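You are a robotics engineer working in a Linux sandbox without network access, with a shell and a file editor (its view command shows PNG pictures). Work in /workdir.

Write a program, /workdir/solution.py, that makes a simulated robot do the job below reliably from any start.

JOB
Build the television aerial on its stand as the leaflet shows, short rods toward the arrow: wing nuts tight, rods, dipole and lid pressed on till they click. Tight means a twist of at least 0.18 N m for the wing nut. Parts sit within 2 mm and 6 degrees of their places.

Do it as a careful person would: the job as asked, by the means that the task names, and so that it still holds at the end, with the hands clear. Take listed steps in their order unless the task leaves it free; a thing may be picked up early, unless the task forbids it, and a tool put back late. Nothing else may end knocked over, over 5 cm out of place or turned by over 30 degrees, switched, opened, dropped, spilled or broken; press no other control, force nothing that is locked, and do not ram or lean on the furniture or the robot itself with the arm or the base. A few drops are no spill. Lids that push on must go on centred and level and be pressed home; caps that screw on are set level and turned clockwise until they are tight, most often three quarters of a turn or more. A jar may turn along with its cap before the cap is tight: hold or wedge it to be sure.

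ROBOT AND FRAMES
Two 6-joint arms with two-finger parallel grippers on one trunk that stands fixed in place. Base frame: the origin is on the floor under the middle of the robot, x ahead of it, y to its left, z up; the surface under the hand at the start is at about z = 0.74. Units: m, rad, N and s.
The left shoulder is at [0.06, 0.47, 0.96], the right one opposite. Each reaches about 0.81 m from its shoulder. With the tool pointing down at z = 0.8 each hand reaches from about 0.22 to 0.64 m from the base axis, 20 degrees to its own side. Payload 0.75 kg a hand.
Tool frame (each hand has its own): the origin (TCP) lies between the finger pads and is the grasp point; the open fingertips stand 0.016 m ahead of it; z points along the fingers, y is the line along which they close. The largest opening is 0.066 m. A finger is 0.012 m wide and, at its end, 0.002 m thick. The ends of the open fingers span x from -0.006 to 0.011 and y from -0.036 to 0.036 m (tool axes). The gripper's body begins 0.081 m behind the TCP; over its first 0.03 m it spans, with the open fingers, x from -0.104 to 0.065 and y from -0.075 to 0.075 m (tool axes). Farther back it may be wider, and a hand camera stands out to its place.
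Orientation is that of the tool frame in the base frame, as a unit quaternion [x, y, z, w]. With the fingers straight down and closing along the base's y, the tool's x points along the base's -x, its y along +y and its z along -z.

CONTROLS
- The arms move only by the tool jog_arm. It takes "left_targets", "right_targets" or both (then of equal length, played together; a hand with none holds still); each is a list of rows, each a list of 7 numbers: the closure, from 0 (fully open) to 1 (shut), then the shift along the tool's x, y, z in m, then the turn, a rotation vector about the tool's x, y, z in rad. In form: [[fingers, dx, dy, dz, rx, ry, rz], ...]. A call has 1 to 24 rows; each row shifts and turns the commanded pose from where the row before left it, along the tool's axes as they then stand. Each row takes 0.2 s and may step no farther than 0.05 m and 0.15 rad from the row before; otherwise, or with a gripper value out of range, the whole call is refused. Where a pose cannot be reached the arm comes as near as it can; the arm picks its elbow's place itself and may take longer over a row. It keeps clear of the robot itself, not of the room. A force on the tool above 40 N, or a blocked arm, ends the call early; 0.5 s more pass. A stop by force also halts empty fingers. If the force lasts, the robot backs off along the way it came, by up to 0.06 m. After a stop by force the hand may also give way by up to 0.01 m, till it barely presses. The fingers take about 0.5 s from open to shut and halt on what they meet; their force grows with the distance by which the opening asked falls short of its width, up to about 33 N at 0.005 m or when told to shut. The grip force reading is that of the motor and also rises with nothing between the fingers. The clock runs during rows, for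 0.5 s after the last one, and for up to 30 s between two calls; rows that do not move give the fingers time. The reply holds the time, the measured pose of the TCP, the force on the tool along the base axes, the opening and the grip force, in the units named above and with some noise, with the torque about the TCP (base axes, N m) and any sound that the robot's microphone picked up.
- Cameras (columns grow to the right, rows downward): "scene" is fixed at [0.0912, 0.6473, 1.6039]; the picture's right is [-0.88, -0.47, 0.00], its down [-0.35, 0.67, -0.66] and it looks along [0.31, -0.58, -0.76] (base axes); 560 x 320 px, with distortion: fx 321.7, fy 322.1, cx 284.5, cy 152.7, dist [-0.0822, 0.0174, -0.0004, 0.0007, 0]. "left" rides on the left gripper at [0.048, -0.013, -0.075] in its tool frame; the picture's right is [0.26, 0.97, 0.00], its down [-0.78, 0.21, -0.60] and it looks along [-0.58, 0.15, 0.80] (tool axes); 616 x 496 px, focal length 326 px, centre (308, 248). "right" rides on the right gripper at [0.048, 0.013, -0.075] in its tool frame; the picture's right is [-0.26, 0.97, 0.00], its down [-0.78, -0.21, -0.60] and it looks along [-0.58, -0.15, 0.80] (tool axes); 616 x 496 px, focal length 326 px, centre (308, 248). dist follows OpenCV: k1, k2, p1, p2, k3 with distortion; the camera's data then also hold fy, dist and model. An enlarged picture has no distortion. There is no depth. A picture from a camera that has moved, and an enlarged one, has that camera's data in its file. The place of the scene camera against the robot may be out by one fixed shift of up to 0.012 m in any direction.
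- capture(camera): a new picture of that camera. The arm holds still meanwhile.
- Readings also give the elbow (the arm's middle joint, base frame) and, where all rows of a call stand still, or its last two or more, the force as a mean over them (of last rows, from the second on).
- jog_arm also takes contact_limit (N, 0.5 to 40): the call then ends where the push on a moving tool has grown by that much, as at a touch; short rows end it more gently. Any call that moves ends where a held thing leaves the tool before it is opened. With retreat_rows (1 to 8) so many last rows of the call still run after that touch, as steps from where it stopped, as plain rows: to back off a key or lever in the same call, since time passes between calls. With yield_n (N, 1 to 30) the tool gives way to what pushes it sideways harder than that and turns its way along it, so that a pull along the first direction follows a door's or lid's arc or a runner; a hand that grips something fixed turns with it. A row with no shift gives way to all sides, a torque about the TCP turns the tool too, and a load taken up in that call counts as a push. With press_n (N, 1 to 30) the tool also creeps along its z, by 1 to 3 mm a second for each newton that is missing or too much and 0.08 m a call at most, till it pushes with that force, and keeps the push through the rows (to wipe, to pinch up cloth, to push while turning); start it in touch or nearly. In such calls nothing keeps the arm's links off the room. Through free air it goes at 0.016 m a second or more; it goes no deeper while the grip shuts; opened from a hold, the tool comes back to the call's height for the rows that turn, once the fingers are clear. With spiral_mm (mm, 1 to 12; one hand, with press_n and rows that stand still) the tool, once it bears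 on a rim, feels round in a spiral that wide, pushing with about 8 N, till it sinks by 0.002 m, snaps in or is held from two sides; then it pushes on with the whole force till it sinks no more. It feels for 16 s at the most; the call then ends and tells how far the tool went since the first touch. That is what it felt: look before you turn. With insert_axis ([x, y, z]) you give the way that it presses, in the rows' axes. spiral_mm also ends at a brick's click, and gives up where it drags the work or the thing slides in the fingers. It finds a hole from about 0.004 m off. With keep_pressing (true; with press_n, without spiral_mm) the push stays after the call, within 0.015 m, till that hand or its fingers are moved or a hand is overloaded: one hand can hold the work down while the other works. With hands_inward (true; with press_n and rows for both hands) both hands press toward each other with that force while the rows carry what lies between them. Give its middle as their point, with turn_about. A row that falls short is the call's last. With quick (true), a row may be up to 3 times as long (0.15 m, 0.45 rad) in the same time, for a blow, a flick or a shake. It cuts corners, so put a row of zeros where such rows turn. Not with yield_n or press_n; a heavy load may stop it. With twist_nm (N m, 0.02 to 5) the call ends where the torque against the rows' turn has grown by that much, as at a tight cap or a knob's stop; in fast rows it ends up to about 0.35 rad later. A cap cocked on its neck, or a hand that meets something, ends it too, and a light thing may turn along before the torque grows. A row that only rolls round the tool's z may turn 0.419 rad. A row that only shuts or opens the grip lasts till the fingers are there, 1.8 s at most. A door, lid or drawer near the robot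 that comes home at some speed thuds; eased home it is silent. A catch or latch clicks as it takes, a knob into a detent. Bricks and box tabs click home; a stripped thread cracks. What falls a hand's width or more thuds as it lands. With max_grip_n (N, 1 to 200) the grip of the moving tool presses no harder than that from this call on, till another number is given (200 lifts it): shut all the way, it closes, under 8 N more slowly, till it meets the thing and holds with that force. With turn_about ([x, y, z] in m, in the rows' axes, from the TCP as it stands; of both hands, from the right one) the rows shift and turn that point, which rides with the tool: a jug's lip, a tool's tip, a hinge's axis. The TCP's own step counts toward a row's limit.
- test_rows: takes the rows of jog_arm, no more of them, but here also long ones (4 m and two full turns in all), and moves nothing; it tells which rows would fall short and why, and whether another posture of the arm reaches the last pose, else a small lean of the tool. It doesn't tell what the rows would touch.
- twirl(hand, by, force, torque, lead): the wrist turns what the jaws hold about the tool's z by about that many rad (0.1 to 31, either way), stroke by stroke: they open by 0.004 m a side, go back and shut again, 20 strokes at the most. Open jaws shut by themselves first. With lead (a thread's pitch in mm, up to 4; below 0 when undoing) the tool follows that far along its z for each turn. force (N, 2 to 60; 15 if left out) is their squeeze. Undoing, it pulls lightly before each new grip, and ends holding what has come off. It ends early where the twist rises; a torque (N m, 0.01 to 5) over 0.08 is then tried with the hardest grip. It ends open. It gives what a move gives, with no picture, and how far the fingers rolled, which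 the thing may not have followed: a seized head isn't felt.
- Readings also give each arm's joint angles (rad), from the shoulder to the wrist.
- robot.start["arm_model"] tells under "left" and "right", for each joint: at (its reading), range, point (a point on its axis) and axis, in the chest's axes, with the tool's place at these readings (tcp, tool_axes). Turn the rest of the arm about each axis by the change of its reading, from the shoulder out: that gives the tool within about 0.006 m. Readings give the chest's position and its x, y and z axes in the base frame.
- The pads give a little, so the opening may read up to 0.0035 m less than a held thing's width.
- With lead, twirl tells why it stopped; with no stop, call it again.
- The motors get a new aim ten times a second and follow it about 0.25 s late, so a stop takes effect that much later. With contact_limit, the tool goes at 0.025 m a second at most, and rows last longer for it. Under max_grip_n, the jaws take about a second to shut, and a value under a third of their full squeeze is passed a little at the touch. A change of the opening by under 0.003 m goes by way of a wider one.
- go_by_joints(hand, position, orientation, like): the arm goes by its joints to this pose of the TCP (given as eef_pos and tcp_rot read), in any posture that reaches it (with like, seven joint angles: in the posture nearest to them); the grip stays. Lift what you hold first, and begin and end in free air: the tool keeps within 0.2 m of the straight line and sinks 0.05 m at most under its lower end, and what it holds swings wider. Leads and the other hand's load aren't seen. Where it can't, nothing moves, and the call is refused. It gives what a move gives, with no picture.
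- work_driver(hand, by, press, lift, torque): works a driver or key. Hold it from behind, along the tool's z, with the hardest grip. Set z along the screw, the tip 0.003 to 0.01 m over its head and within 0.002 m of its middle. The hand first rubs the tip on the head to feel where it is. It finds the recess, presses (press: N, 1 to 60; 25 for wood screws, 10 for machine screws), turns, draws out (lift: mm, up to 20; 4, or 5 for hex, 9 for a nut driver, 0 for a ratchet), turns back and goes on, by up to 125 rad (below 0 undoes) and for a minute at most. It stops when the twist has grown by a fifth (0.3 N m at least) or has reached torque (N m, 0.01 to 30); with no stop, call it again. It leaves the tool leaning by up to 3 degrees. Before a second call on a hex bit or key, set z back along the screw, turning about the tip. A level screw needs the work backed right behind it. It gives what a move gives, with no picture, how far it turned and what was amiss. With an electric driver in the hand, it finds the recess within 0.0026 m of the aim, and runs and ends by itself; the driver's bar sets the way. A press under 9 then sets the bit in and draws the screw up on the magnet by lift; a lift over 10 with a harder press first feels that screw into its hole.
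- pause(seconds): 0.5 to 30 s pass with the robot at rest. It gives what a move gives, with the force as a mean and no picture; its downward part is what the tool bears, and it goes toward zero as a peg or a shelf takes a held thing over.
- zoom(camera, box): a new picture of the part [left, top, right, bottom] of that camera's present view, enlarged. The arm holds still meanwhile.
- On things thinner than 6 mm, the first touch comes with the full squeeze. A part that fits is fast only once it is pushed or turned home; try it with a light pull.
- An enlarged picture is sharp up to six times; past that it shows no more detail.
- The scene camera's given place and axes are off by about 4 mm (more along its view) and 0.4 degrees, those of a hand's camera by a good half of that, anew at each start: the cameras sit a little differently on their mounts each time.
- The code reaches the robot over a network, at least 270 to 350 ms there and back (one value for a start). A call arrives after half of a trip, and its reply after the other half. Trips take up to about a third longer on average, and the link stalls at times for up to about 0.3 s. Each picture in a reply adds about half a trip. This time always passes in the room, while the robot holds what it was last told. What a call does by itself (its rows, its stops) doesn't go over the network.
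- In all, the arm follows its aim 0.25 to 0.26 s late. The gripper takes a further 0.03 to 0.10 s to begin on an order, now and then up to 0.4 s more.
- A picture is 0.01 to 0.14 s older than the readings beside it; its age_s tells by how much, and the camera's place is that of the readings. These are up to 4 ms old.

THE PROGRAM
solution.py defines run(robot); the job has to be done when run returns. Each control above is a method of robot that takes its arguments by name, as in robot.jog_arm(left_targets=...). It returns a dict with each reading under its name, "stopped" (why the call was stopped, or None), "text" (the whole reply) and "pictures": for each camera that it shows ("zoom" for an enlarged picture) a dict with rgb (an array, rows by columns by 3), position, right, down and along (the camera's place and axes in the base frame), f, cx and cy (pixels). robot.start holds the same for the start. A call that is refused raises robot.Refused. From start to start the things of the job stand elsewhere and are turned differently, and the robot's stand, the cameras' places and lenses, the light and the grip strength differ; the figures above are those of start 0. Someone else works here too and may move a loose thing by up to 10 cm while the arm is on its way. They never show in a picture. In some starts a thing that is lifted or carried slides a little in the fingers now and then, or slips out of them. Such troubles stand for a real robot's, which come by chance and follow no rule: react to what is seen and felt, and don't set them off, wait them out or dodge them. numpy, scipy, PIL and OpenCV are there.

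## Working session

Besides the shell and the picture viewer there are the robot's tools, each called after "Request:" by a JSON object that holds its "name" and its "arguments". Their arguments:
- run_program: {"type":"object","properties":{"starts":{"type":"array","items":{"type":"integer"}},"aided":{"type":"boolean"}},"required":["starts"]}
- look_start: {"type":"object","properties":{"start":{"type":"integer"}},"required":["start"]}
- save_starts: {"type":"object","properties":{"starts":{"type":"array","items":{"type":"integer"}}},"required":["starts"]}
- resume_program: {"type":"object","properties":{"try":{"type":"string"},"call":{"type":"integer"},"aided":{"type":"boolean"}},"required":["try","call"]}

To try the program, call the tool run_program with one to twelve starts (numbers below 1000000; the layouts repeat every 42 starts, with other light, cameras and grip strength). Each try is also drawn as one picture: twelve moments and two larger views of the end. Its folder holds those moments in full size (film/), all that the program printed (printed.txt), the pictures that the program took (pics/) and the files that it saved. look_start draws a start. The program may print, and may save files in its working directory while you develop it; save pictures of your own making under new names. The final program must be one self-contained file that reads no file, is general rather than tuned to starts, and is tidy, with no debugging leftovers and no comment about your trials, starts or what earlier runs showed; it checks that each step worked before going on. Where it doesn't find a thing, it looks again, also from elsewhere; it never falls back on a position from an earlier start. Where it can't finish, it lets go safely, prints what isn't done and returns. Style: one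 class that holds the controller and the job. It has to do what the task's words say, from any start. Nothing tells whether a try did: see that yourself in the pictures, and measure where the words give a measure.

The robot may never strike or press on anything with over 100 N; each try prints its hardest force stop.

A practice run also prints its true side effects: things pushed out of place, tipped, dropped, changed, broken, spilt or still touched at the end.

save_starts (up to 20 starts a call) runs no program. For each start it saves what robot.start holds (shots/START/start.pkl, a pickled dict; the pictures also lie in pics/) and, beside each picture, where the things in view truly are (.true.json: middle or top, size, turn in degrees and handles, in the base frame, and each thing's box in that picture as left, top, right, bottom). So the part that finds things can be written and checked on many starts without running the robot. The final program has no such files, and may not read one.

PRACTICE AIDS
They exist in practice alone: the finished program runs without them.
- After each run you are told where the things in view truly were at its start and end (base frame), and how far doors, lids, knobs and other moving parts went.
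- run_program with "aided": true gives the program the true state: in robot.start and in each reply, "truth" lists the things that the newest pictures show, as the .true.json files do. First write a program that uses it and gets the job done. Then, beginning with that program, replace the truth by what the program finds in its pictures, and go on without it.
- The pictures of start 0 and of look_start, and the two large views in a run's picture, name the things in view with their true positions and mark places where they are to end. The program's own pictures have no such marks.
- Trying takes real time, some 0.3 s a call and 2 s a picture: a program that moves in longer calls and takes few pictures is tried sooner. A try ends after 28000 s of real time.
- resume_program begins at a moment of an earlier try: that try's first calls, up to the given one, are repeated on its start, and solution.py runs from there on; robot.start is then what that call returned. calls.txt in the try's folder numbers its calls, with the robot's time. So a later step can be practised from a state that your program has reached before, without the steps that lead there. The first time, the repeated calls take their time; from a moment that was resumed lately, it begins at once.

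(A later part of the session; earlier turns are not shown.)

```bash
cd /workdir; sed -n 243,280p src/i_job.py; cat src/f_core.py
```

```text
        """Screws a nut that sits on its stud down till it is tight. False if it has come off."""
        seat, tight, misses = lambda: (self.pose(step.on) @ lifted(step.seats[0], -step.thread))[:3, 3], False, 0
        others = self.fixture(step, seat())
        way = min(filter(None, (turning_way(hand, seat(), self.obstacles(self.layout(), name)) for hand in HANDS)), key=lambda way: way.cost)
        hand, planned = way.hand, seat()
        log('SCREW', name, hand, 'cost', round(way.cost, 1), 'room', round(way.room * 1e3, 1), 'lean', round(lean(way.T) / DEG))  # dev
        middle = lambda: shift(*(seat() - planned)) @ way.T
        goal = lambda back=0.0: backed(rolled(middle(), 0), back)
        self.park(OTHER[hand])
        for _ in range(7):
            self.travel(hand, self.joints_for(hand, backed(rolled(middle(), (0, 1.3, -1.3)[misses]), 0.03)), CLEAR)
            self.loosen('stand', 3 * SLIDING)
            view = self.sight(hand, others, None)
            if view is None:
                self.shifted = True
                raise RuntimeError(f'the {step.on} is not where it was')
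            height = self.find_nut(view, name, step)
            log('NUT', name, height and round(height * 1e3, 1), tight); show_truth(self, hand, 'nut', 'stand')  # dev
            misses = misses + 1 if height is None else 0
            if misses > 2 and not tight:
                self.forget(name)
            if misses > 2 or (tight and not misses and height < 0.0035):
                return tight
            if misses:
                continue
            self.glide(hand, goal(0.012))
            self.look(self.picture(hand), others + [name])
            self.glide(hand, goal(0.003))
            self.settle(hand, goal(0.003), 0.001)
            self.glide(hand, goal())
            tight = self.spin(hand, name, middle())
            self.relax(hand)
            self.set_fingers(hand, CLEAR)
            self.glide(hand, backed(self.pose(hand), 0.03))
        raise RuntimeError(f'the {name} does not get tight')

    # ---- mounting
    def fixture(self, step, point):
# ---------------------------------------------------------------- the controller and the job
JOINT_ERRORS = np.array([[0.014, 0.016, 0.02, 0.028, 0.034, 0.034], [0, 0.0015, 0.003, 0.02, 0.02, 0], [0.003] * 6, [0.003] * 6])
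WOBBLE = spread(0.8, 0.8, 0.8, 0.18, 0.18, 0.12)
FIT_NOISE = spread(0.12, 0.12, 0.12, 0.1, 0.1, 0.1)
MAT_NOISE = spread(3, 5, 4, 0.5, 0.5, 0.4)
SAG = np.array([0, 0.025, 0.004, 0, 0.002, 0])
PLAY = np.array([0.0024, 0.019, 0.006, 0.0015, 0.003, 0.0024])
STIFFNESS = np.array([300.0, 530, 300, 100, 130, 30])
SLIDING = spread(1, 1, 0.1, 0.03, 0.03, 0.3)
DETOURS = np.random.default_rng(0).uniform((-0.06, -0.06, 0), (0.06, 0.06, 0.03), (60, 2, 3))
PECKS = np.array([(0, 0), (0, 0), (0, -1), (0, 1), (-1, 0), (1, 0), (-1, -1), (1, 1), (1, -1), (-1, 1)]) * 1.2 * MM
PECKS_ALONG = np.array([(0, 0), (0, 0), (-1, 0), (1, 0), (0, -1), (0, 1), (-2, 0), (2, 0)]) * 1.2 * MM
PATIENCE = 10


class AerialBuilder:
    def __init__(self, robot):
        self.robot, self.reply = robot, robot.start
        self.q = {hand: read_joints(robot.start, hand) for hand in HANDS}
        self.aim = {hand: self.q[hand].copy() for hand in HANDS}
        self.play = {hand: np.zeros(6) for hand in HANDS}
        self.lead = dict.fromkeys(HANDS, (-SAG, np.zeros(6)))
        self.closure, self.grip = dict.fromkeys(HANDS, 0.0), dict.fromkeys(HANDS)
        self.lens = {hand: inv(read_pose(robot.start, hand)) @ camera_pose(robot.start['pictures'][hand]) for hand in HANDS}
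        self.nodes, self.P = {}, np.zeros((0, 0))
        self.steps, self.mounted, self.cleared, self.refuted, self.suspects = list(LEAFLET), [], [], [], []
        self.transfers = self.latched = 0
        self.stage = self.placed = self.lost_at = None
        self.mountable = self.shifted = self.clicked = False
        self.add('mat', None, shift(0.48, 0, MAT), spread(50, 80, 0.3, 0.03, 0.03, 0.5))
        for hand in HANDS:
            self.add(hand + ' base', None, frame(None, SHOULDER[hand]), spread(3, 3, 3, 0.35, 0.35, 0.2))
            self.add(hand + ' arm', hand + ' base', None, JOINT_ERRORS.ravel() + 1e-9, hand=hand, errors=np.zeros((4, 6)))
            self.add(hand + ' wrist', hand + ' arm', np.eye(4), spread(1.2, 1.2, 1.2, 0.3, 0.3, 0.5))
            self.add(hand, hand + ' wrist', np.eye(4), WOBBLE)
            self.add(hand + ' camera', hand, self.lens[hand], spread(1.7, 1.7, 3.2, 0.25, 0.25, 0.25))
            self.find_fingers(hand, make_view(robot.start['pictures'][hand]))

    # ---- the filter: a tree of frames with one covariance
    def add(self, name, parent, T, deviations, **more):
        """Enters a frame, or starts it anew, at T in its parent."""
        size, count = len(self.P), len(deviations)
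        at = self.nodes[name].at if name in self.nodes else slice(size, size + count)
        if at.stop > size:
            self.P = np.pad(self.P, (0, count))
        self.P[at], self.P[:, at] = 0, 0
        self.P[at, at] = np.diag(np.square(deviations))
        kept = vars(self.nodes[name]) if name in self.nodes else {'kind': None}
        self.nodes[name] = Rec(**{**kept, 'parent': parent, 'T': T, 'at': at, **more})

    def joint_errors(self, hand, q):
        terms = np.array([np.ones(6), gravity_load(hand, q), np.sin(q), np.cos(q)])
        return (terms * self.nodes[hand + ' arm'].errors).sum(0), terms

    def chain(self, name):
        """A frame's pose in the base frame, and how each entry of the state nudges it."""
        if name is None:
            return np.eye(4), np.zeros((6, len(self.P)))
        node = self.nodes[name]
        T, J = self.chain(node.parent)
        step, own = node.T, np.eye(6)
        if step is None:
            errors, terms = self.joint_errors(node.hand, self.q[node.hand])
            q = self.q[node.hand] + errors
            step = shift(*-SHOULDER[node.hand]) @ forward(node.hand, q)
            own = np.tile(jacobian(node.hand, q), 4) * terms.ravel()
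        J = adjoint(step) @ J
        J[:, node.at] += own
        return T @ step, J

    def pose(self, name):
        node = self.nodes[name]
        if node.T is None:
            return self.chain(name)[0]
        return node.T if node.parent is None else self.pose(node.parent) @ node.T

    def relative(self, name, base):
        (T, J), (B, K) = self.chain(name), self.chain(base)
        D = inv(B) @ T
        return D, J - adjoint(D) @ K

    def doubt(self, name, base=None):
        J = self.relative(name, base)[1]
        return np.sqrt(np.diag(J @ self.P @ J.T))

    def update(self, J, H, pull):
        """Takes in a measurement of the nudge J, given by its information H and information vector."""
        gain = self.P @ J.T @ np.linalg.inv(np.eye(len(H)) + H @ J @ self.P @ J.T)
        change = gain @ pull
        self.P -= gain @ H @ J @ self.P
        self.P = (self.P + self.P.T) / 2
        for node in self.nodes.values():
            if node.T is None:
                node.errors = node.errors + change[node.at].reshape(4, 6)
            else:
                node.T = nudge(node.T, change[node.at])

    def absorb(self, J, cover, found, noise):
        """Takes in a fit that was made with the prior covariance cover, and may be off by some noise about its middle."""
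        A = adjoint(shift(*-found.middle))
        damp = np.linalg.inv(np.eye(6) + found.H @ A @ np.diag(noise ** 2) @ A.T)
        self.update(J, damp @ found.H, damp @ (found.H + np.linalg.inv(cover)) @ found.away)

    def tie(self, name, base, T, deviations):
        """Takes in that a frame lies at T in another, within deviations along T's axes."""
        D, J = self.relative(name, base)
        H = np.diag(1 / np.square(deviations))
        self.update(J, H, H @ offset(D, T))

    def loosen(self, name, deviations):
        at = self.nodes[name].at
        self.P[at, at] += np.diag(np.square(deviations))

    def swivel(self, hand, angle):
        """Takes in that the held part may have turned between the pads by about that angle."""
        node = self.nodes[self.load(hand)]
        way = adjoint(shift(*-PAD) @ node.T)[:, 4] * angle
        self.P[node.at, node.at] += np.outer(way, way)

    def attach(self, name, parent):
        node = self.nodes[name]
        node.T, J = self.relative(name, parent)
        node.parent = parent
        self.P[node.at] = J @ self.P
        self.P[:, node.at] = self.P @ J.T

    def note_joints(self, hand, q):
        """Follows the arm to q; what the model of its errors leaves over fades along the way."""
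        node, kept = self.nodes[hand], np.exp(-norm(q - self.q[hand]) / 0.8 - 0.01)
        self.q[hand], node.T = q, nudge(np.eye(4), kept * offset(np.eye(4), node.T))
        self.P[node.at] *= kept
        self.P[:, node.at] *= kept
        self.loosen(hand, WOBBLE * np.sqrt(1 - kept ** 2))

    def joints_for(self, hand, T, margin=0.0):
        """The joint readings at which the tool truly is at T, or None."""
        tool = self.nodes[hand + ' wrist'].T @ self.nodes[hand].T
        q = inverse(hand, shift(*SHOULDER[hand]) @ inv(self.nodes[hand + ' base'].T) @ T @ inv(tool), -0.12)
        if q is not None:
            q = q - self.joint_errors(hand, q - self.nodes[hand + ' arm'].errors[0])[0]
        return q if q is not None and within_range(q, margin) else None

    # ---- looking
    def width(self, hand):
        return float(self.reply[hand + '_gripper_width'])

    def find_fingers(self, hand, view):
        """Measures the camera's place on the hand by the edges of the fingers."""
        both = assemble([p for s in (-1, 1) for p in finger_shape(s, 500 * self.width(hand))])
        C, J = self.relative(hand, hand + ' camera')
        cover = J @ self.P @ J.T
        found = search(view, both, C, cover)
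        if found and found.score > 0.2:
            self.absorb(J, cover, found, FIT_NOISE)

    def picture(self, hand):
        """A new view of the hand's camera."""
        reply = self.robot.capture(camera=hand)
        picture = reply['pictures'][hand]
        self.listen(hand, reply)
        self.note_joints(hand, joints_at(hand, self.q[hand], camera_pose(picture) @ inv(self.lens[hand])))
        return self.view_of(hand, picture)

    def view_of(self, hand, picture):
        view, eye = make_view(picture), inv(self.nodes[hand + ' camera'].T)
        view.hand, view.camera = hand, hand + ' camera'
        view.q, view.width = self.q[hand].copy(), self.width(hand)  # dev
        view.fingers = [(FINGERS[s], eye @ shift(y=s * self.width(hand) / 2)) for s in (-1, 1)]
        return view

    def blockers(self, view, without=()):
        """The fingers and the parts that may stand in the way of a view."""
        eye = inv(self.pose(view.camera))
        return view.fingers + [(SHAPES[kind], eye @ T) for name, (kind, T) in self.layout().items() if name not in without]

    def match(self, view, name, slack=np.zeros(6), tries=4, riders=()):
        """The best fit in a view of a part, as one body with its riders; or None.

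        It is sought where it is known to be, with some more slack for it or for the stand that it is mounted on."""
        (C, J), shape = self.relative(name, view.camera), SHAPES[self.nodes[name].kind]
        if riders:
            bodies = [(SHAPES[self.nodes[other].kind], inv(self.pose(view.camera)) @ self.pose(other)) for other in (name, *riders)]
            shape = joined([(other, inv(C) @ U) for other, U in bodies[:1] + overlapping(view, shape, C, bodies[1:], 1000)])
        play = J[:, self.nodes[self.carrier(name)].at] * slack
        cover = J @ self.P @ J.T + play @ play.T + np.diag(FIT_NOISE ** 2)
        found = search(view, shape, C, cover, self.blockers(view, (name, *riders)), tries)
        self.trace_fit(view, name + '+' * bool(riders), found, found is not None and found.score >= 0.25 and found.odd < 45, slack.any(), shape)  # dev
        if found is None or found.score < 0.25 or found.odd > 45:
            return None
        found.J, found.cover = J, cover
        return found

    def carrier(self, name):
        return 'stand' if name in self.mounted else name

    def locate(self, view, name, slack=None, tries=4, riders=()):
        """Takes in the fit of a part in a view. With slack, a clearly better fit farther away wins. Returns the fit or None."""
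        found = self.match(view, name, tries=tries, riders=riders)
        if slack is not None:
            other = self.match(view, name, slack, 8, riders)
            if other and other.score > (0.35 * bool(riders) if not found else (1.12 if found.odd < 12 else 1) * found.score):
                self.loosen(self.carrier(name), slack)
                found = other
        if found:
            far = max(1.0, norm(move(found.C, found.middle)) / 0.13)
            self.absorb(found.J, found.cover, found, FIT_NOISE * (4 if riders else far))
        return found

    def locate_work(self, view, slack=5 * SLIDING):
        """Takes in the fit of the stand with all that is mounted on it, as it may have been pushed a little."""
        first, *riders = self.mounted + ['stand']
        return self.locate(view, first, slack, riders=riders)

    # ---- moving
    def jog(self, hand, aims, closure=None, **options):
        """Sets the fingers and takes the commanded joints through the given ones. Returns why that was stopped, if it was."""
        if closure is not None:
            self.closure[hand] = float(np.clip(closure, 0, 1))
        stops, last, longest = [], self.aim[hand], spread(140, 140, 140, 24, 24, 24) if options.get('quick') else spread(45, 45, 45, 8, 8, 8)
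        for aim in aims:
            step = offset(forward(hand, last), forward(hand, aim)) / longest
            stops += list(np.linspace(last, aim, int(max(norm(step[:3]), norm(step[3:]))) + 2)[1:])
            last = aim
        for k in range(0, len(stops), 24):
            rows, aim, play, T = [], self.aim[hand], self.play[hand], forward(hand, self.aim[hand])
            for q in stops[k:k + 24]:
                step = offset(T, forward(hand, q)).round(4)
                rows.append([self.closure[hand], *step.tolist()])
                T = nudge(T, step)
                q = joints_at(hand, q, T)
                aim, play = q, np.clip(play + q - aim, -PLAY, PLAY)
            self.note_reply(hand, self.robot.jog_arm(**{hand + '_targets': rows}, **options))
            self.aim[hand], self.play[hand] = aim, play
            stopped = self.check_progress(hand)
            if stopped:
                return stopped
        return None

    def note_reply(self, moved, reply):
        """Takes in the readings after a hand has moved."""
        self.reply = reply
        for hand in HANDS:
            q = read_joints(reply, hand)
            if hand == moved or norm(q - self.q[hand]) > 0.003:
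                self.note_joints(hand, q)
        self.listen(moved, reply)

    def check_progress(self, hand):
        """Why a move was stopped, if it was. An arm that lags is given time to catch up."""
        stopped, lagging = self.reply['stopped'], lambda: np.abs(self.q[hand] - self.aim[hand])[:5].max() > 0.08
        if stopped and 'now the measured one' in stopped:
            self.aim[hand], self.lead[hand] = self.q[hand].copy(), (-SAG, np.zeros(6))
        elif lagging():
            self.note_reply(hand, self.robot.pause(seconds=1))
            if lagging():
                log('   RESYNC', hand, (self.q[hand] - self.aim[hand]).round(3))  # dev
                self.aim[hand], self.lead[hand] = self.q[hand] - SAG, (-SAG, np.zeros(6))
                return stopped or 'the arm has not followed'
        return stopped

    def listen(self, hand, reply):
        """Counts the parts that click on and pop off. A lid holds faster than the dipole under it."""
        for sound in re.findall('snap|click|pop', reply['text'].partition('heard')[2].partition('\n')[0]):
            self.latched += -1 if sound == 'pop' else 1
            self.clicked = sound != 'pop' or (self.clicked and self.step().kind == 'lid')
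            if sound == 'pop':
                self.suspects = self.neighbours(move(self.pose(hand), PAD), 1.0)

    def step(self):
        return self.steps[min(len(self.mounted), len(self.steps) - 1)]

    def unlatched(self, more=0):
        """How many of the mounted parts, with so many more, lack their click."""
        return sum(step.clicks for step in self.steps[:len(self.mounted) + more]) - self.latched

    def aims_along(self, hand, path, start=None):
        """What to command so that the joints follow a path, from a start or from where they are, in spite of the play
        that friction leaves them."""
        aims, aim, play, last = [], self.aim[hand], self.play[hand], self.q[hand] if start is None else start
        for q in path:
            take_up = (np.sign(q - last) * PLAY - play) * np.minimum(np.abs(q - last) / 0.0015, 1)
            if abs(take_up[1]) > 0.012:
                aims.append(aim + 0.8 * take_up)
            aim, play, last = aim + take_up + q - last, play + take_up, q
            aims.append(aim)
        return aims

    def line(self, hand, goal, pace):
        """Joint readings along the straight line from the tool's true pose to the goal."""
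        start = self.pose(hand)
        way = offset(start, goal)
        count = int(np.ceil(max(norm(way[:3]) / pace, norm(way[3:]) / 0.08, 1e-6)))
        return self.through(hand, [nudge(start, way * (k + 1) / count) for k in range(count)])

    def through(self, hand, poses, slight=0.014):
        """Joint readings for true poses of the tool.

        The shoulder has the most friction: where it would turn only slightly, the other joints stand in for it."""
        path = [self.joints_for(hand, T, -0.04) for T in poses]
        if any(q is None for q in path):
            raise RuntimeError('the place is out of reach')
        if np.abs(np.array(path)[:, 1] - self.q[hand][1]).max() < slight:
            for q in path:
                J = np.diag([1, 1, 1, 0.01, 0.01, 0.01]) @ adjoint(shift(*PAD)) @ jacobian(hand, q)
                q += np.insert(np.linalg.lstsq(np.delete(J, 1, 1), J[:, 1], rcond=None)[0], 1, -1) * (q[1] - self.q[hand][1])
        return path

    def follow(self, hand, path, closure=None, **options):
        """Takes the joints along a path; False if the move was stopped."""
        return not self.jog(hand, self.aims_along(hand, path), closure, **options)

    def glide(self, hand, goal, pace=0.012, closure=None, **options):
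        """Moves the tool straight to its goal, pace metres a row."""
        return self.follow(hand, self.line(hand, goal, pace), closure, **options)

    def set_fingers(self, hand, width):
        self.jog(hand, [self.aim[hand]], 1 - width / OPENING)

    def ease(self, hand, goal, joints):
        """A short move by those joints alone that takes the foot of the load, or the fingertips, to where the goal has them."""
        T, q = self.pose(hand), self.q[hand].copy()
        W = np.diag([1, 1, 1 if 1 in joints else 0.01, 0.01, 0.01, 0.1]) @ adjoint(frame(T[:3, :3].T)) @ adjoint(shift(*self.tip(hand)))
        q[joints] += np.linalg.lstsq((W @ jacobian(hand, q))[:, joints], W @ offset(T, goal), rcond=None)[0]
        return self.follow(hand, [q])

    def tip(self, hand):
        return self.nodes[self.load(hand)].T[:3, 3] if self.load(hand) else PAD

    def settle(self, hand, goal, tolerance=0.0005):
        """Corrects what the last move left over sideways. The wrist does it, for it has the least friction."""
        for _ in range(4):
            self.note_lead(hand)
            error = move(goal, self.tip(hand)) - move(self.pose(hand), self.tip(hand))
            log('   settle', (error * 1e3).round(1), mm(offset(self.pose(hand), goal))[3:])  # dev
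            if norm(error[:2]) < tolerance:
                return
            if norm(error[:2]) < 0.004:
                self.ease(hand, goal, [3, 4, 5])
            else:
                self.glide(hand, lifted(goal, -max(error[2], 0)))

    def bearing(self, hand):
        """The force with which the hand presses down."""
        return self.reply[hand + '_force'][2]

    def push(self, hand, force):
        """Makes the motors press down harder by that force, so that the tool does not slide sideways."""
        aim, pressure = self.aim[hand], jacobian(hand, self.q[hand])[:3].T @ (self.pose(hand)[2, :3] * -force) / STIFFNESS
        self.jog(hand, [aim + pressure / 2, aim + pressure])

    def note_lead(self, hand):
        """Notes how far the aim of the motors lies from the joints while the hand touches nothing."""
        self.lead[hand] = self.aim[hand] - self.q[hand] - 0.7 * self.play[hand], 0.3 * self.play[hand]

    def relax(self, hand):
        """Takes the aim of the motors back to where they only carry the arm."""
        for _ in range(2):
            aim = self.q[hand] + self.lead[hand][0]
            self.jog(hand, [(self.aim[hand] + aim) / 2, aim])
            self.play[hand] = self.lead[hand][1]
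            state(self, hand, '   relaxed')  # dev
            if abs(self.bearing(hand)) < 6:
                return
```

```bash
cd /workdir; cat src/e_plan.py
```

```text
# ---------------------------------------------------------------- room for the hand
BODY = assemble(box(-16, 26, -77, 77, -96, -70) + box(24, 68, -26, 26, -92, -66) + box(-35, 32, -30, 30, -215, -60)
                + box(-114, -33, -24, 24, -143, -98))
ROBOT = np.array([(x, y, 0.835) for x in (0.08, 0.13, 0.175) for y in np.arange(-0.7, 0.7, 0.01)]
                 + [(0.06 + 0.07 * np.cos(a), y + 0.07 * np.sin(a), z) for y in (-0.47, 0.47)
                    for a in np.arange(-2, 2.1, 0.25) for z in np.arange(0.85, 1.0, 0.015)])
EASEL = np.array([(0.2 + 0.35 * z, y, z) for y in np.arange(-0.25, 0.25, 0.012) for z in np.arange(0, 0.24, 0.015)])
WALL = np.array([(x, -0.785, z) for x in np.arange(-0.3, 0.45, 0.02) for z in np.arange(0, 0.5, 0.02)])
PARKED = np.array([-0.1, -0.15, 1.55, 0, 1.65, 0])


def surface_points(shape):
    """Points along the edges and across the faces of a shape's solids."""
    points = []
    for solid in shape.solids:
        on = np.abs(solid.corners @ solid.planes[:, :3].T - solid.planes[:, 3]) < 1e-6
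        for (a, faces_a), (b, faces_b) in itertools.combinations(zip(solid.corners, on), 2):
            if (faces_a & faces_b).any():
                points.append(np.linspace(a, b, int(norm(a - b) / 0.004) + 2))
    points = np.vstack(points)
    return points[np.unique(np.round(points / 0.002), axis=0, return_index=True)[1]]


CLOUDS = {kind: surface_points(shape) for kind, shape in SHAPES.items()}


def distance(shape, points, far=0.03):
    """About how far the nearest of the points is from a shape, in its frame; far at the most."""
    low, high = shape.corners.min(0) - far, shape.corners.max(0) + far
    points = points[((points > low) & (points < high)).all(1)]
    return float((shape.planes[..., :3] @ points.T - shape.planes[..., 3:]).max(1).min(initial=far))


def lowest(shape, T):
    return float((shape.corners @ T[2, :3]).min() + T[2, 3])


def fingertips_low(T, width):
    return min(lowest(FINGERS[s], T @ shift(y=s * width / 2)) for s in (-1, 1))


def hand_room(T, width, points):
    """The room that the hand has to spare among the points; the body needs more of it than the fingers."""
    p = move(inv(T), points)
    body = min(distance(BODY, p), lowest(BODY, T) - MAT)
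    p[:, 1] = np.abs(p[:, 1]) - width / 2
    return min(distance(FINGERS[1], p) - 0.001, (body - 0.005) / 2)


def arm_room(hand, q, points):
    wrist, elbow = links(hand, q)[0][[4, 2], :3, 3]
    p = points[points[:, 2] > min(wrist[2], elbow[2]) - 0.07] - elbow
    along = wrist - elbow
    aside = p - np.outer(np.clip(p @ along / (along @ along), 0, 1), along)
    return float(np.linalg.norm(aside, axis=1).min(initial=1)) - 0.04


def lean(T):
    """How far the fingers are from pointing down."""
    return np.pi - tilt(T)


def strain(q, T):
    """How poor a posture is for fine work: a stretched arm, a leaning hand, joints near their ends."""
    if q is None or q[2] < 0.56 or lean(T) > 72 * DEG:
        return np.inf
    ends = np.maximum(0.3 - np.minimum(q - LOWEST, HIGHEST - q), 0)
    return (max(1.1 - q[2], 0) / 0.3) ** 2 + (lean(T) / (35 * DEG)) ** 2 + 10 * float(ends @ ends) + 80 * ends[5] ** 2 + 0.1 * q[3] ** 2


# ---------------------------------------------------------------- how the parts can be held, and where they go
def grips(point, width, yaw=0, fits=True, cost=0.0, pitches=range(-48, 49, 8), rolls=(0,), depth=5.0, spare=5.0):
    """Ways to pinch a point of a part (mm and degrees), the fingertips at most depth below it.

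    With those that fit it can be mounted, even if the fingertips are some spare mm deeper."""
    found = []
    for flip, pitch, roll in itertools.product((0, 180), pitches, rolls):
        R = tool_axes((yaw + flip) * DEG, pitch * DEG, roll * DEG)
        G = frame(R, np.array(point) * MM - R @ PAD)
        too_deep = (point[2] - depth) * MM - fingertips_low(G, width * MM) if fits else 0
        found.append(Rec(G=lifted(G, max(too_deep, 0)), width=width * MM, fits=fits, cost=cost, spare=spare * MM))
    return found


def pinches(point, width, axis):
    """Ways from all round to pinch a point of a part along one of its axes, for a part that has fallen over."""
    pitches = [pitch for pitch in range(-180, 180, 15) if abs(pitch) > 48 or axis == 'z']
    return grips(point, width, 90 * (axis == 'x'), False, 0.5, pitches, (90 * (axis == 'z'),))


def taps(top):
    """Ways to set the shut fingertips on the middle of a part that is so many mm high."""
    found = []
    for yaw, pitch in itertools.product(range(0, 360, 30), range(-45, 46, 15)):
        R = tool_axes(yaw * DEG, pitch * DEG, 0)
        corners = np.vstack([FINGERS[s].corners for s in (-1, 1)]) @ R.T
        found.append(frame(R, top * MM * UP - corners[corners[:, 2] < corners[:, 2].min() + 0.001].mean(0)))
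    return found


ALL_ROUND = range(-180, 180, 15)
TAPS = {'lid': taps(26), **dict.fromkeys(ROD_LENGTHS, taps(24))}
ROD_GRIPS = grips((0, 0, 18.5), 14, 90, depth=7, spare=2.5) + [grip for s in (-1, 1) for grip in (
    grips((0, 24 * s, 16), 9.7, 90, cost=2.5, pitches=range(-32, 33, 16), rolls=(-15, 0, 15), depth=8)
    + grips((0, 24 * s, 16), 9.7, 90, False, 0.5, pitches=(-24, 0, 24), rolls=[r for r in ALL_ROUND if abs(r) > 15])
    + grips((0, 52 * s, 16), 9.7, 90, False, 2.5, pitches=range(-48, 49, 24), rolls=(-30, 0, 30, -90, 90, 180)))]
GRIPS = {
    'boom': grips((8, 0, 8.5), 15, depth=6) + pinches((8, 0, 7.5), 15, 'z'),
    'clamp': grips((0, 0, 7.5), 22.2) + pinches((0, 0, 6), 12, 'z') + [
        grip for x in (-23, 23) for grip in grips((x, 0, 7.5), 22.2, fits=False, cost=0.7) + pinches((x, 0, 6), 22.2, 'y')],
    'nut': grips((0, 0, 5), 14.5, depth=3.8) + grips((0, 0, 12), 31.5, 90, False, 0.5, ALL_ROUND) + pinches((0, 0, 4.5), 14.5, 'y')
        + [grip for y in (-7, 7) for grip in grips((0, y, 4.5), 9, 0, False, 3.0, ALL_ROUND, (90,))],
    'bracket': grips((-4.5, 0, 21), 14.8) + grips((19.5, 0, 53), 14.8, cost=0.7) + [
        grip for x, top in STEPS[1:] for grip in pinches((x, 0, top - 6), 14.8, 'y') + pinches((x + 3, 0, top - 6), 12, 'z')]
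        + grips((43.4, 0, 87), 24, 90, False, 0.5, ALL_ROUND),
    'dipole': grips((0, 0, 20), 44.6, 90, depth=3.5) + grips((0, 0, 20), 54, cost=0.5, depth=3.7)
        + pinches((0, 0, 18.4), 44.6, 'x') + pinches((0, 0, 18.4), 54, 'y') + pinches((14, 9.5, 14), 28, 'z') + pinches((-14, 9.5, 14), 28, 'z')
        + [grip for y in (-60, 60) for grip in grips((0, y, 17), 38.6, 90, False, 2.0, ALL_ROUND)],
    'balun': grips((0, 0, 15), 16, 90, depth=6) + grips((0, 0, 15), 21.2, depth=6)
        + pinches((0, 0, 11), 16, 'x') + pinches((0, 0, 11), 21.2, 'y') + pinches((0, 0, 0.6), 28, 'x') + pinches((0, 0, 0.6), 38, 'y'),
    'lid': grips((0, 0, 14), 44, 90, depth=7) + grips((0, 0, 14), 54, cost=0.5, depth=7)
        + pinches((0, 0, 12), 44, 'x') + pinches((0, 0, 12), 54, 'y'),
    **dict.fromkeys(ROD_LENGTHS, ROD_GRIPS)}
MIDDLES = {'stand': (0, 0, 10), 'boom': (13, 0, 7.5), 'clamp': (0, 0, 7.5), 'nut': (0, 0, 7), 'bracket': (8, 0, 34), 'dipole': (0, 0, 18), 'balun': (0, 0, 7),
           'lid': (0, 0, 15), **dict.fromkeys(ROD_LENGTHS, (0, 0, 15))}
SMALL, STRADDLING = ('clamp', 'nut', 'balun', 'lid'), ('dipole', *ROD_LENGTHS)
STROKE, CLEAR, DRIVE, CLENCH, HUB = np.pi + 0.65, 0.042, 0.017, 0.0135, 14.5 * MM


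def resting(kind, R):
    """The pose into which a part falls when it is let go on a level surface (z = 0), turned by R."""
    corners = SHAPES[kind].corners - np.array(MIDDLES[kind]) * MM
    for size in (0.05, 0.01, 0.002):
        tips = np.array([np.eye(3)] + [turn(size * axis) for axis in spokes(UP, 16)[:16]])
        rolls = np.array([turn(size * axis) for axis in np.vstack([np.eye(3), -np.eye(3)])])
        for _ in range(200):
            ways = np.vstack([tips @ R, R @ rolls])
            best = np.argmax((ways[:, 2] @ corners.T).min(1) - 1e-7 * (np.arange(len(ways)) > 0))
            R = ways[best]
            if not best:
                break
    return grounded(kind, R)


def grounded(kind, R):
    return lifted(frame(R), -lowest(SHAPES[kind], frame(R)))


def righting(kind, G, width):
    """The ways to set a part that is held so down on z = 0, first those in which it falls least and ends most nearly upright."""
    upright, middle = grounded(kind, np.eye(3)), np.append(np.array(MIDDLES[kind]) * MM, 1)
    options = [Rec(held=upright, lands=upright, cost=lean(G))] if lean(G) < 48.5 * DEG else []
    for bearing, drop in itertools.product(() if options else np.arange(8) * np.pi / 4, (0, 0.012)):
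        turns = {slant: ry(slant) @ rz(bearing) @ DOWN @ G[:3, :3].T for slant in np.arange(10, 71, 5) * DEG}
        for slant in sorted(turns, key=lambda slant: -turns[slant][2, 2]):
            held = lifted(grounded(kind, turns[slant]), drop)
            if lowest(BODY, held @ G) > 0.007 and fingertips_low(held @ G, width + 0.008) > 0.001 and (held - upright)[2] @ middle < 0.04:
                lands = max((resting(kind, ry(error) @ turns[slant]) for error in (-6 * DEG, 3 * DEG)), key=tilt)
                cost = 8 * tilt(lands) + 2 * tilt(inv(lands) @ held) + (held - lands)[2] @ middle / 0.006 + slant
                options.append(Rec(held=held, lands=lands, cost=cost))
                break
    return sorted(options, key=lambda option: option.cost)


def leaflet_step(kind, on, x, z, first, turns=2, thread=0.0):
    """A part's seat (mm) on another, how far above it they first meet, in how many ways it can be turned there,
    and how far it is screwed down from there. The held part goes no lower than floor, and is pressed with force at most."""
    seats = [frame(rz(2 * np.pi * k / turns), (x * MM, 0, z * MM)) for k in range(turns)]
    floor, force = (-2, 11) if kind in ROD_LENGTHS else (3.5 if kind == 'lid' else -5, 24)
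    return Rec(kind=kind, on=on, seats=seats, first=first * MM, thread=thread * MM, floor=floor * MM, force=force, clicks=kind in ('lid', *STRADDLING))


LEAFLET = [leaflet_step(*entry) for entry in (
    ('boom', 'stand', -10.1, 85.8, 26.2, 1), ('clamp', 'boom', 0, 6, 11.2),
    ('nut', 'boom', -25, 23.6, 2.6, 18, 5.6), ('nut', 'boom', 25, 23.6, 2.6, 18, 5.6),
    ('bracket', 'boom', -220.5, 5.5, 13, 1), ('nut', 'boom', -265, 25.4, 2.6, 18, 6.9),
    ('dipole', 'boom', -125, 5.2, 9.8), ('balun', 'dipole', 0, 23, 5), ('lid', 'dipole', 0, 22, 6),
    *[('reflector', 'bracket', x, top - 9.1, 9.1) for x, top in STEPS],
    *[(kind, 'boom', x, 5.9, 9.1) for kind, places in (('red', (-68, 70)), ('yellow', (125, 180)), ('green', (235, 290))) for x in places])]


def effort(hand, T):
    return strain(inverse(hand, T, 0.04), T)


def posture_cost(hand, T, width, points, rise=0.008):
    """How hard it is to work with the tool at T, to come to it along the fingers and to rise from it."""
    cost = effort(hand, T)
    if cost == np.inf or inverse(hand, lifted(T, rise), 0.02) is None or inverse(hand, backed(T, 0.05), 0.02) is None:
        return np.inf
    near = points[np.abs(points - backed(T, 0.06)[:3, 3]).max(1) < 0.17]
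    room = np.inf
    for U in (T, backed(T, 0.02), backed(T, 0.045), lifted(T, rise)):
        room = min(room, hand_room(U, width, near))
        if room < 0:
            return np.inf
    if arm_room(hand, inverse(hand, T), points) < 0.005:
        return np.inf
    return cost + 2 * max(1 - room / 0.003, 0)


def skews(kind, grip, bold=False):
    """By how much (degrees) the jaws may be twisted and tipped against a grip. Small parts turn into line, and a nut's hub is round."""
    if kind == 'nut':
        return [(twist, 0) for twist in (0, 14, -14, 28, -28, 42, -42)[:7 if grip.fits or bold else 3]]
    if bold:
        return list(itertools.product((0, 12, -12, 24, -24, 36, -36, 48, -48), (0, 8, -8, 16, -16, 24, -24)))[1:]
    return [(0, 0), (10, 0), (-10, 0)][:3 if kind in SMALL else 1]


def pick_option(hand, grip, kind, T, points, bold=False):
    """The best way to take a part that lies at T with this grip.

    A nut that lies on its side is taken with level jaws, and by its wings with the fingertips on the ground."""
    rolled_over = kind == 'nut' and abs(T[2, 1]) > 0.7
    plain, best = T @ frame(rz(-math.atan(T[2, 0] / T[2, 1]) if rolled_over else 0)) @ grip.G, None
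    if lean(plain) > 53 * DEG or norm(plain[:2, 3] - SHOULDER[hand][:2]) > 0.76 or (rolled_over and abs(plain[2, 1]) > 0.5):
        return None
    floor, own, pad = max(lowest(SHAPES[kind], T), TABLE), move(T, CLOUDS[kind]), move(plain, PAD)
    groping = rolled_over and grip.width > 0.03
    for twist, tip in skews(kind, grip, bold):
        cost = grip.cost + abs(twist) / (35 if kind == 'nut' and grip.fits else 12) + abs(tip) / 6
        tool = turned(turned(plain, tip * DEG * np.cross(plain[:3, 1], UP), pad), twist * DEG * UP, pad) if twist or tip else plain
        if cost + effort(hand, tool) >= (best.cost if best else np.inf):
            continue
        p = move(inv(tool), own)
        between = np.abs(p[(np.abs(p[:, 0] - PAD[0]) < 0.007) & (np.abs(p[:, 2] - 0.008) < 0.008), 1])
        width = max(grip.width, 2 * between.max(initial=0)) if twist or tip else grip.width
        for gap, more in ((0.007, 0), (0.011, 0.2), (0.004, 0.8)):
            opening = min(width + 2 * gap, OPENING)
            higher = max(floor + 0.0012 - fingertips_low(tool, opening), -0.005 if groping else 0)
            if higher < (0.004 if tip else 0.003):
                total = cost + more + posture_cost(hand, lifted(tool, higher), opening, np.vstack([points, own]))
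                if total < (best.cost if best else np.inf):
                    best = Rec(cost=total, hand=hand, grip=grip, G=inv(T) @ lifted(tool, higher), opening=opening,
                               skew=(twist, tip), groping=groping, stage=None)
                    break
    return best


def transfer_picks(kind, T, points, bold=False):
    """All the ways to take a part that lies at T; the bold ones meet a small part at a slant."""
    if kind in SMALL or not bold:
        for grip in sorted(GRIPS[kind], key=lambda grip: lean(T @ grip.G)):
            yield from filter(None, (pick_option(hand, grip, kind, T, points, bold) for hand in HANDS))


def pressing_way(kind, T, points):
    """The best way to press home a part that sits at T: with the shut fingertips, or in the grip where it has no free top."""
    if kind in TAPS:
        ways = [Rec(cost=posture_cost(hand, T @ G, 0, points), hand=hand, G=G, opening=0) for hand in HANDS for G in TAPS[kind]]
    else:
        ways = [pick_option(hand, grip, kind, T, points) for hand in HANDS for grip in GRIPS[kind] if grip.fits]
    return min((way for way in ways if way and way.cost < np.inf), key=lambda way: way.cost, default=None)


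def easiest_pick(kind, T, points):
    """The cost of the easiest way to take a part, or of the first that is easy enough."""
    least = np.inf
    for option in itertools.chain(transfer_picks(kind, T, points), transfer_picks(kind, T, points, True)):
        least = min(least, option.cost)
        if least < 2:
            break
    return least


def seat_option(hand, G, width, step, fixture, points):
    """The cost and the seat that suit a part held so best."""
    ranked = sorted((effort(hand, fixture @ seat @ G), k) for k, seat in enumerate(step.seats) if lean(G) < 53 * DEG)
    costs = [(posture_cost(hand, fixture @ step.seats[k] @ G, width + 0.007, points, step.first + 0.008), k)
             for cost, k in ranked[:4] if cost < np.inf]
    cost, k = min(costs, default=(np.inf, 0))
    return cost, step.seats[k]


def direct_way(kind, T, points, seatings):
    """The best pick of a part at T after which it can be mounted at once."""
    best = None
    for seating in seatings:
        if best and seating.cost + seating.grip.cost >= best.cost:
            break
        option = pick_option(seating.hand, seating.grip, kind, T, points)
        if option and (best is None or option.cost + seating.cost < best.cost):
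            best = option
            best.cost += seating.cost
    return best


def rolled(T, angle):
    """The tool's pose when the middle of the fingers is on the axis of T and they are rolled about it."""
    return T @ frame(rz(angle)) @ shift(x=-PAD[0])


def turning_way(hand, seat, points):
    """The best posture for spinning a nut down to its seat by rolling the wrist: the joints at the middle of a stroke."""
    near, best = points[np.abs(points - seat).max(1) < 0.25], None
    rolls = np.arange(-11, 12) * STROKE / 15
    for slant, bearing in [(0, 0)] + list(itertools.product(np.arange(5, 31, 5) * DEG, np.arange(12) * 30 * DEG)):
        R = rz(bearing) @ ry(slant) @ DOWN
        for higher in (0, 0.003):
            tips = max(0.002 + 0.023 * math.sin(slant), 0.007) + higher
            T = frame(R, seat + 0.014 * UP - (0.0157 - (0.014 - tips) / math.cos(slant)) * R[:, 2])
            q = inverse(hand, T, -0.2)
            if q is None:
                continue
            q[5] = 0
            T = forward(hand, q)
            cost = effort(hand, T) + (slant / 0.3) ** 2 + higher / 0.01
            if cost >= (best.cost if best else np.inf) or inverse(hand, backed(T, 0.04), 0.02) is None or arm_room(hand, q, points) < 0.005:
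                continue
            rooms = np.array([hand_room(rolled(T, roll), CLEAR, near) for roll in rolls])
            for k in range(len(rolls) - 15):
                total, middle = cost + 3 * max(1 - rooms[k:k + 16].min() / 0.003, 0) ** 2, (rolls[k] + rolls[k + 15]) / 2
                if total + 0.1 * abs(middle) < (best.cost if best else np.inf):
                    best = Rec(cost=total + 0.1 * abs(middle), hand=hand, T=T @ frame(rz(middle)), room=rooms[k:k + 16].min())
    return best
```

```bash
cd /workdir; cat src/g_plan.py src/h_move.py
```

```text
    # ---- planning
    def layout(self):
        """Each part's kind and pose."""
        return {name: (node.kind, self.pose(name)) for name, node in self.nodes.items() if node.kind}

    def loose(self, kind):
        """The parts of a kind whose place is known and that are yet to be mounted."""
        return [name for name, node in self.nodes.items() if node.kind == kind and name not in self.mounted]

    def obstacles(self, layout, without=None):
        """Points on the robot, the wall and the parts of a layout, without one of them and what is mounted on that."""
        wall = move(self.pose('mat'), WALL) + [0, 1.5 * self.doubt('mat')[1], 0]
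        gone = [name for name, node in self.nodes.items() if without and without in (name, node.parent)]
        return np.vstack([ROBOT, wall] + [move(T, CLOUDS[kind]) for name, (kind, T) in layout.items() if name not in gone])

    def foresee(self, index, name):
        """The obstacles as they will be when a step's turn has come for a part, and the pose of what it goes on."""
        layout, used = self.layout(), {name, *self.mounted}
        del layout[name]
        for k in range(len(self.mounted), index):
            step = self.steps[k]
            other = step.kind if step.kind in SINGLE else k
            if other != name:
                layout[other] = (step.kind, layout[step.on][1] @ step.seats[0])
        return self.obstacles(layout), layout[self.steps[index].on][1]

    def seatings(self, step, fixture, points):
        """The hands and grips with which a step can be done, the best first."""
        options = [Rec(hand=hand, grip=grip, cost=1.5 * seat_option(hand, grip.G, grip.width, step, fixture, points)[0])
                   for hand in HANDS for grip in GRIPS[step.kind] if grip.fits]
        return sorted([o for o in options if o.cost < np.inf], key=lambda o: o.cost + o.grip.cost)

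    def free_spots(self, points, depth):
        """Places on the mat within depth of its middle line, each with its distance to the nearest thing that stands or hangs there."""
        spots = move(self.pose('mat'), np.array([(x, y, 0) for x in np.arange(-depth, depth + 0.01, 0.025) for y in np.arange(-0.4, 0.41, 0.025)]))
        clear = cKDTree(points[:, :2]).query(spots[:, :2])[0]
        return spots[clear > 0.022], clear[clear > 0.022]

    def on_mat(self, kind, T):
        """Whether a part at T has its foot on the mat and keeps off the leaflet behind it."""
        corners = move(inv(self.pose('mat')) @ T, SHAPES[kind].corners)
        foot = corners[corners[:, 2] < corners[:, 2].min() + 0.002]
        return (np.abs(foot[:, :2]) < MAT_SIZE / 2 - 0.015).all() and np.abs(corners[:, 0]).max() < MAT_SIZE[0] / 2 + 0.01

    def staging(self, kind, hand, G, width, now, then, seatings):
        """Where and how to set a held part down, the more upright the better."""
        stages = (self.stage_for(kind, hand, G, width, way, now, then, seatings) for way in righting(kind, G, width)[:3])
        return next(filter(None, stages), None)

    def stage_for(self, kind, hand, G, width, setting, now, then, seatings):
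        """Where to set a held part down so that it is easy to take up again, if possible straight for its step.

        now and then are the obstacles at the two times."""
        held, lands = setting.held, setting.lands
        spots, clear = self.free_spots(np.vstack([now, then]), 0.1 if tilt(inv(held) @ lands) > 0.05 else 0.15)
        stretch = {h: (np.maximum(np.linalg.norm(spots[:, :2] - SHOULDER[h][:2], axis=1) - 0.5, 0) / 0.06) ** 2 for h in HANDS}
        handy = [grip for grip in sorted(GRIPS[kind], key=lambda grip: lean(lands @ grip.G)) if lean(lands @ grip.G) < 53 * DEG]
        righters = [Rec(hand=h, grip=grip, cost=2.0) for grip in handy if lean(grip.G) < 48.5 * DEG for h in HANDS]
        anyhow = [Rec(hand=hand, grip=grip, cost=5.0 if tilt(lands) < 0.1 else 15.0) for grip in handy[:16]]
        for takers in filter(None, ((seatings if tilt(lands) < 0.1 else righters)[:12], anyhow)):
            rank = stretch[hand] + np.min([stretch[s.hand] for s in takers[:6]], 0) + np.maximum(0.06 - clear, 0) / 0.02
            found = []
            for k in np.argsort(rank)[:70]:
                near = [p[np.abs(p - spots[k]).max(1) < 0.32] for p in (now, then)]
                stages = [frame(rz(a), spots[k]) for a in heading(self.pose('mat')) + np.arange(12) * 30 * DEG]
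                stages = [S for S in stages if self.on_mat(kind, S @ lands)]
                rough = [effort(hand, S @ held @ G) + min(s.cost + effort(s.hand, S @ lands @ s.grip.G) for s in takers) for S in stages]
                for cost, S in sorted(zip(rough, stages), key=lambda item: item[0])[:5]:
                    room = min(distance(SHAPES[kind], move(inv(S @ lands), p)) for p in near) if cost < np.inf else 0
                    cost = posture_cost(hand, S @ held @ G, width + 0.008, near[0]) if room > 0.012 else np.inf
                    way = direct_way(kind, S @ lands, near[1], takers) if cost < np.inf else None
                    if way:
                        found.append(Rec(cost=setting.cost + cost + way.cost + (0.03 - room) / 0.01 + 0.3 * rank[k], T=S @ held, lands=S @ lands))
                        break
                if len(found) == 4:
                    break
            if found:
                return min(found, key=lambda o: o.cost)
        return None

    def staged_way(self, kind, T, now, then, seatings):
        """The best pick of a part at T for setting it down at a better place."""
        picks, found = list(transfer_picks(kind, T, now)), []
        picks = picks or list(transfer_picks(kind, T, now, bold=True))
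        righted = lambda option: min((way.cost for way in righting(kind, option.G, option.grip.width)), default=np.inf)
        for option in sorted(sorted(picks, key=lambda o: o.cost)[:40], key=lambda o: o.cost + righted(o))[:6]:
            stage = self.staging(kind, option.hand, option.G, option.grip.width, now, then, seatings)
            if stage:
                found.append(Rec(**{**vars(option), 'cost': option.cost + stage.cost + 3, 'stage': stage}))
            if len(found) == 2:
                break
        return min(found, key=lambda o: o.cost, default=None)

    def best_way(self, step):
        """The part to take next for a step, and how: straight to its seat, or to a better place first."""
        layout, names = self.layout(), self.loose(step.kind)
        seat = (layout[step.on][1] @ step.seats[0])[:3, 3]
        names = [name for name in names if norm(layout[name][1][:3, 3] - seat) < 0.02] or names
        points = {name: self.obstacles(layout, name) for name in names}
        seatings = self.seatings(step, layout[step.on][1], points[names[0]] if len(names) == 1 else self.obstacles(layout))
        ways = {name: direct_way(step.kind, layout[name][1], points[name], seatings) for name in names}
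        for name in sorted(names, key=lambda n: tilt(layout[n][1])):
            if min(way.cost if way else np.inf for way in ways.values()) > seatings[0].cost + 7 + 3 * self.transfers:
                staged = self.staged_way(step.kind, layout[name][1], points[name], points[name], seatings)
                ways[name] = min(filter(None, (ways[name], staged)), key=lambda way: way.cost, default=None)
        return min(((name, way) for name, way in ways.items() if way), key=lambda item: item[1].cost, default=(names[0], None))

    def clearing(self, name, taken):
        """How to move a part aside now, if it is hard to reach once the part that is to be taken has been mounted,
        and will be harder than now by then or by its own turn."""
        step, layout = self.step(), self.layout()
        kind, T = layout[name]
        after = {**layout, taken: (step.kind, layout[step.on][1] @ step.seats[0])}
        if all(s.kind != kind for s in self.steps[len(self.mounted):]):  # dev
            return None  # dev
        if distance(SHAPES[step.kind], move(inv(after[taken][1]) @ T, CLOUDS[kind]), 0.2) >= 0.2:
            return None
        later = easiest_pick(kind, T, self.obstacles(after, name))
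        if later < 3:
            return None
        index = max(k for k, s in enumerate(self.steps) if s.kind == kind)
        now, (then, fixture) = self.obstacles(layout, name), self.foresee(index, name)
        if easiest_pick(kind, T, now) > min(max(later, easiest_pick(kind, T, then)) - 1, 20):
            return None
        return self.staged_way(kind, T, now, then, self.seatings(self.steps[index], fixture, then))

    # ---- travelling
    def tool_at(self, hand, q):
        """Where the tool truly is when the joints read q."""
        arm = shift(*-SHOULDER[hand]) @ forward(hand, q + self.joint_errors(hand, q)[0])
        return self.nodes[hand + ' base'].T @ arm @ self.nodes[hand + ' wrist'].T @ self.nodes[hand].T

    def load(self, hand):
        return next((name for name, node in self.nodes.items() if node.kind and node.parent == hand), None)

    def surroundings(self, hand):
        """Points on all that a travelling hand has to keep clear of."""
        other = links(OTHER[hand], self.q[OTHER[hand]])[0][[2, 4, 5], :3, 3]
        arm = (np.linspace(other[:-1], other[1:], 12).reshape(-1, 1, 3) + 0.07 * np.vstack([np.eye(3), -np.eye(3)])).reshape(-1, 3)
        return np.vstack([self.obstacles(self.layout(), self.load(hand)), move(self.pose('mat'), EASEL), arm])

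    def clearance(self, hand, q, points):
        """The room around the hand, the forearm and the load, which needs more the longer it is, at the joint readings q; 0.03 at the most."""
        T, load, width = self.tool_at(hand, q), self.load(hand), max(self.width(hand), OPENING * (1 - self.closure[hand]))
        bodies = [(BODY, T, 1)] + [(FINGERS[s], T @ shift(y=s * width / 2), 1) for s in (-1, 1)]
        if load:
            bodies.append((SHAPES[self.nodes[load].kind], T @ self.nodes[load].T, 0.9 + self.span(hand) / 0.25))
        rooms = [arm_room(hand, q, points), 0.03]
        for shape, U, need in bodies:
            corners, far = move(U, shape.corners), 0.03 * need
            near = points[((points > corners.min(0) - far) & (points < corners.max(0) + far)).all(1)]
            rooms += [distance(shape, move(inv(U), near), far) / need, (corners[:, 2].min() - TABLE) / need]
        return min(rooms)

    def span(self, hand):
        """How far the load stands out."""
        return np.abs(SHAPES[self.nodes[self.load(hand)].kind].corners).max() if self.load(hand) else 0

    def above(self, hand, T, height):
        """Joint readings for the pose T raised to a height, and drawn in toward the shoulder as far as need be."""
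        inward = unit(np.append(SHOULDER[hand][:2] - T[:2, 3], 0))
        for k in range(9):
            q = self.joints_for(hand, shift(*(0.02 * k * inward + max(height - T[2, 3], 0) * UP)) @ T, 0.02)
            if q is not None and q[2] > 0.6:
                return q
        return None

    def routes(self, hand, end):
        """Ways through the joints' space to the readings end, the shortest first."""
        S, E = self.pose(hand), self.tool_at(hand, end)
        yield [end]
        for height in (0.85, 0.9, 0.95, 1.0, 1.06):
            for out, back in ((0, 0), (0.05, 0), (0, 0.05), (0.05, 0.05)):
                first, last = backed(S, out), backed(E, back)
                stops = [self.joints_for(hand, first), self.above(hand, first, height), self.above(hand, last, height), self.joints_for(hand, last)]
                yield [q for q in stops if q is not None] + [end]
            near = [self.above(hand, frame(T[:3, :3], SHOULDER[hand] + (T[:3, 3] - SHOULDER[hand]) * [0.8, 0.8, 1]), height) for T in (S, E)]
            yield [q for q in (self.above(hand, S, height), *near, self.above(hand, E, height)) if q is not None] + [end]
        for shifts, height in zip(DETOURS, itertools.cycle((0.92, 0.98, 1.04))):
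            first, last = shift(*shifts[0]) @ S, shift(*shifts[1]) @ E
            stops = [self.joints_for(hand, first), self.above(hand, first, height), self.above(hand, last, height), self.joints_for(hand, last)]
            yield [q for q in stops if q is not None] + [end]

    def travel(self, hand, end, width=None):
        """Takes the hand through free air to the joint readings end, by a route with room to spare."""
        if end is None:
            raise RuntimeError('the place is out of reach')
        if width is not None:
            self.closure[hand] = 1 - width / OPENING
        points, span, best = self.surroundings(hand), self.span(hand), None
        ends = [self.clearance(hand, q, points) for q in (self.q[hand], end)]
        for tried, stops in enumerate(self.routes(hand, end)):
            path, gone, last = [], [0.0], self.q[hand]
            for stop in stops:
                turns = np.abs(stop - last)
                sweep = turns @ [0.5, 0.55, 0.4, 0.1, 0.2, 0.03] + span * (turns[0] + turns[3:].sum())
                count = int(np.ceil(max(sweep / 0.045, turns[3:].sum() / 0.22 + turns[:3].sum() / 0.15) - 0.05))
                shares = np.linspace(0, 1, count + 1)[0 if path and count else 1:]
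                path += [last + (stop - last) * share for share in shares]
                gone += [gone[-1] + sweep * share for share in shares]
                last = stop if count else last
            spare = 0.0
            for q, s in zip(path, gone[1:]):
                need = min(0.025, ends[0] - 0.002 + 0.12 * s, ends[1] - 0.002 + 0.12 * (gone[-1] - s))
                spare = min(spare, (self.clearance(hand, q, points) - need) / (0.6 * abs(need) + 0.003))
                if best and spare <= best.spare:
                    break
            else:
                best = Rec(spare=spare, path=path or [end])
            if best.spare >= (0 if tried < 25 else -0.5):
                break
        log('travel', hand, len(best.path), 'spare', round(best.spare, 1), tried, (np.array(ends) * 1e3).round())  # dev
        if best.spare < -1:
            raise RuntimeError('no free way for the hand')
        if not self.follow(hand, best.path, quick=True):
            raise RuntimeError('the hand was stopped on its way')
        self.note_lead(hand)

    def park(self, hand):
        q = PARKED
        if norm(self.q[hand] - q) > 0.2:
            self.travel(hand, q)

    def lookout(self, hand, point, reach, avoid=()):
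        """Joint readings and their cost for a view of a point from about that far above, unlike the views to avoid."""
        options, points = [], self.surroundings(hand)
        for slant, bearing, spin in itertools.product((0, 0.25, 0.5, 0.75), np.arange(8) * np.pi / 4, np.arange(12) * np.pi / 6):
            R = rz(bearing) @ ry(slant) @ rz(spin) @ DOWN
            if slant or not bearing:
                q = inverse(hand, frame(R @ rx(-0.2), point - reach * R[:, 2]) @ inv(self.lens[hand]), 0.1)
                if q is not None and q[2] > 0.7:
                    alike = sum(max(0, 1 - norm(R[:, 2] - d) / 0.5) for d in avoid)
                    options.append((4 * slant ** 2 + 0.15 * norm(q - self.q[hand]) + 0.15 * abs(q[3]) + 3 * alike, q, R[:, 2]))
        for cost, q, direction in sorted(options, key=lambda o: o[0])[:30]:
            if self.clearance(hand, q, points) > 0.025:
                return Rec(cost=cost, hand=hand, q=q, direction=direction)
        return None
```

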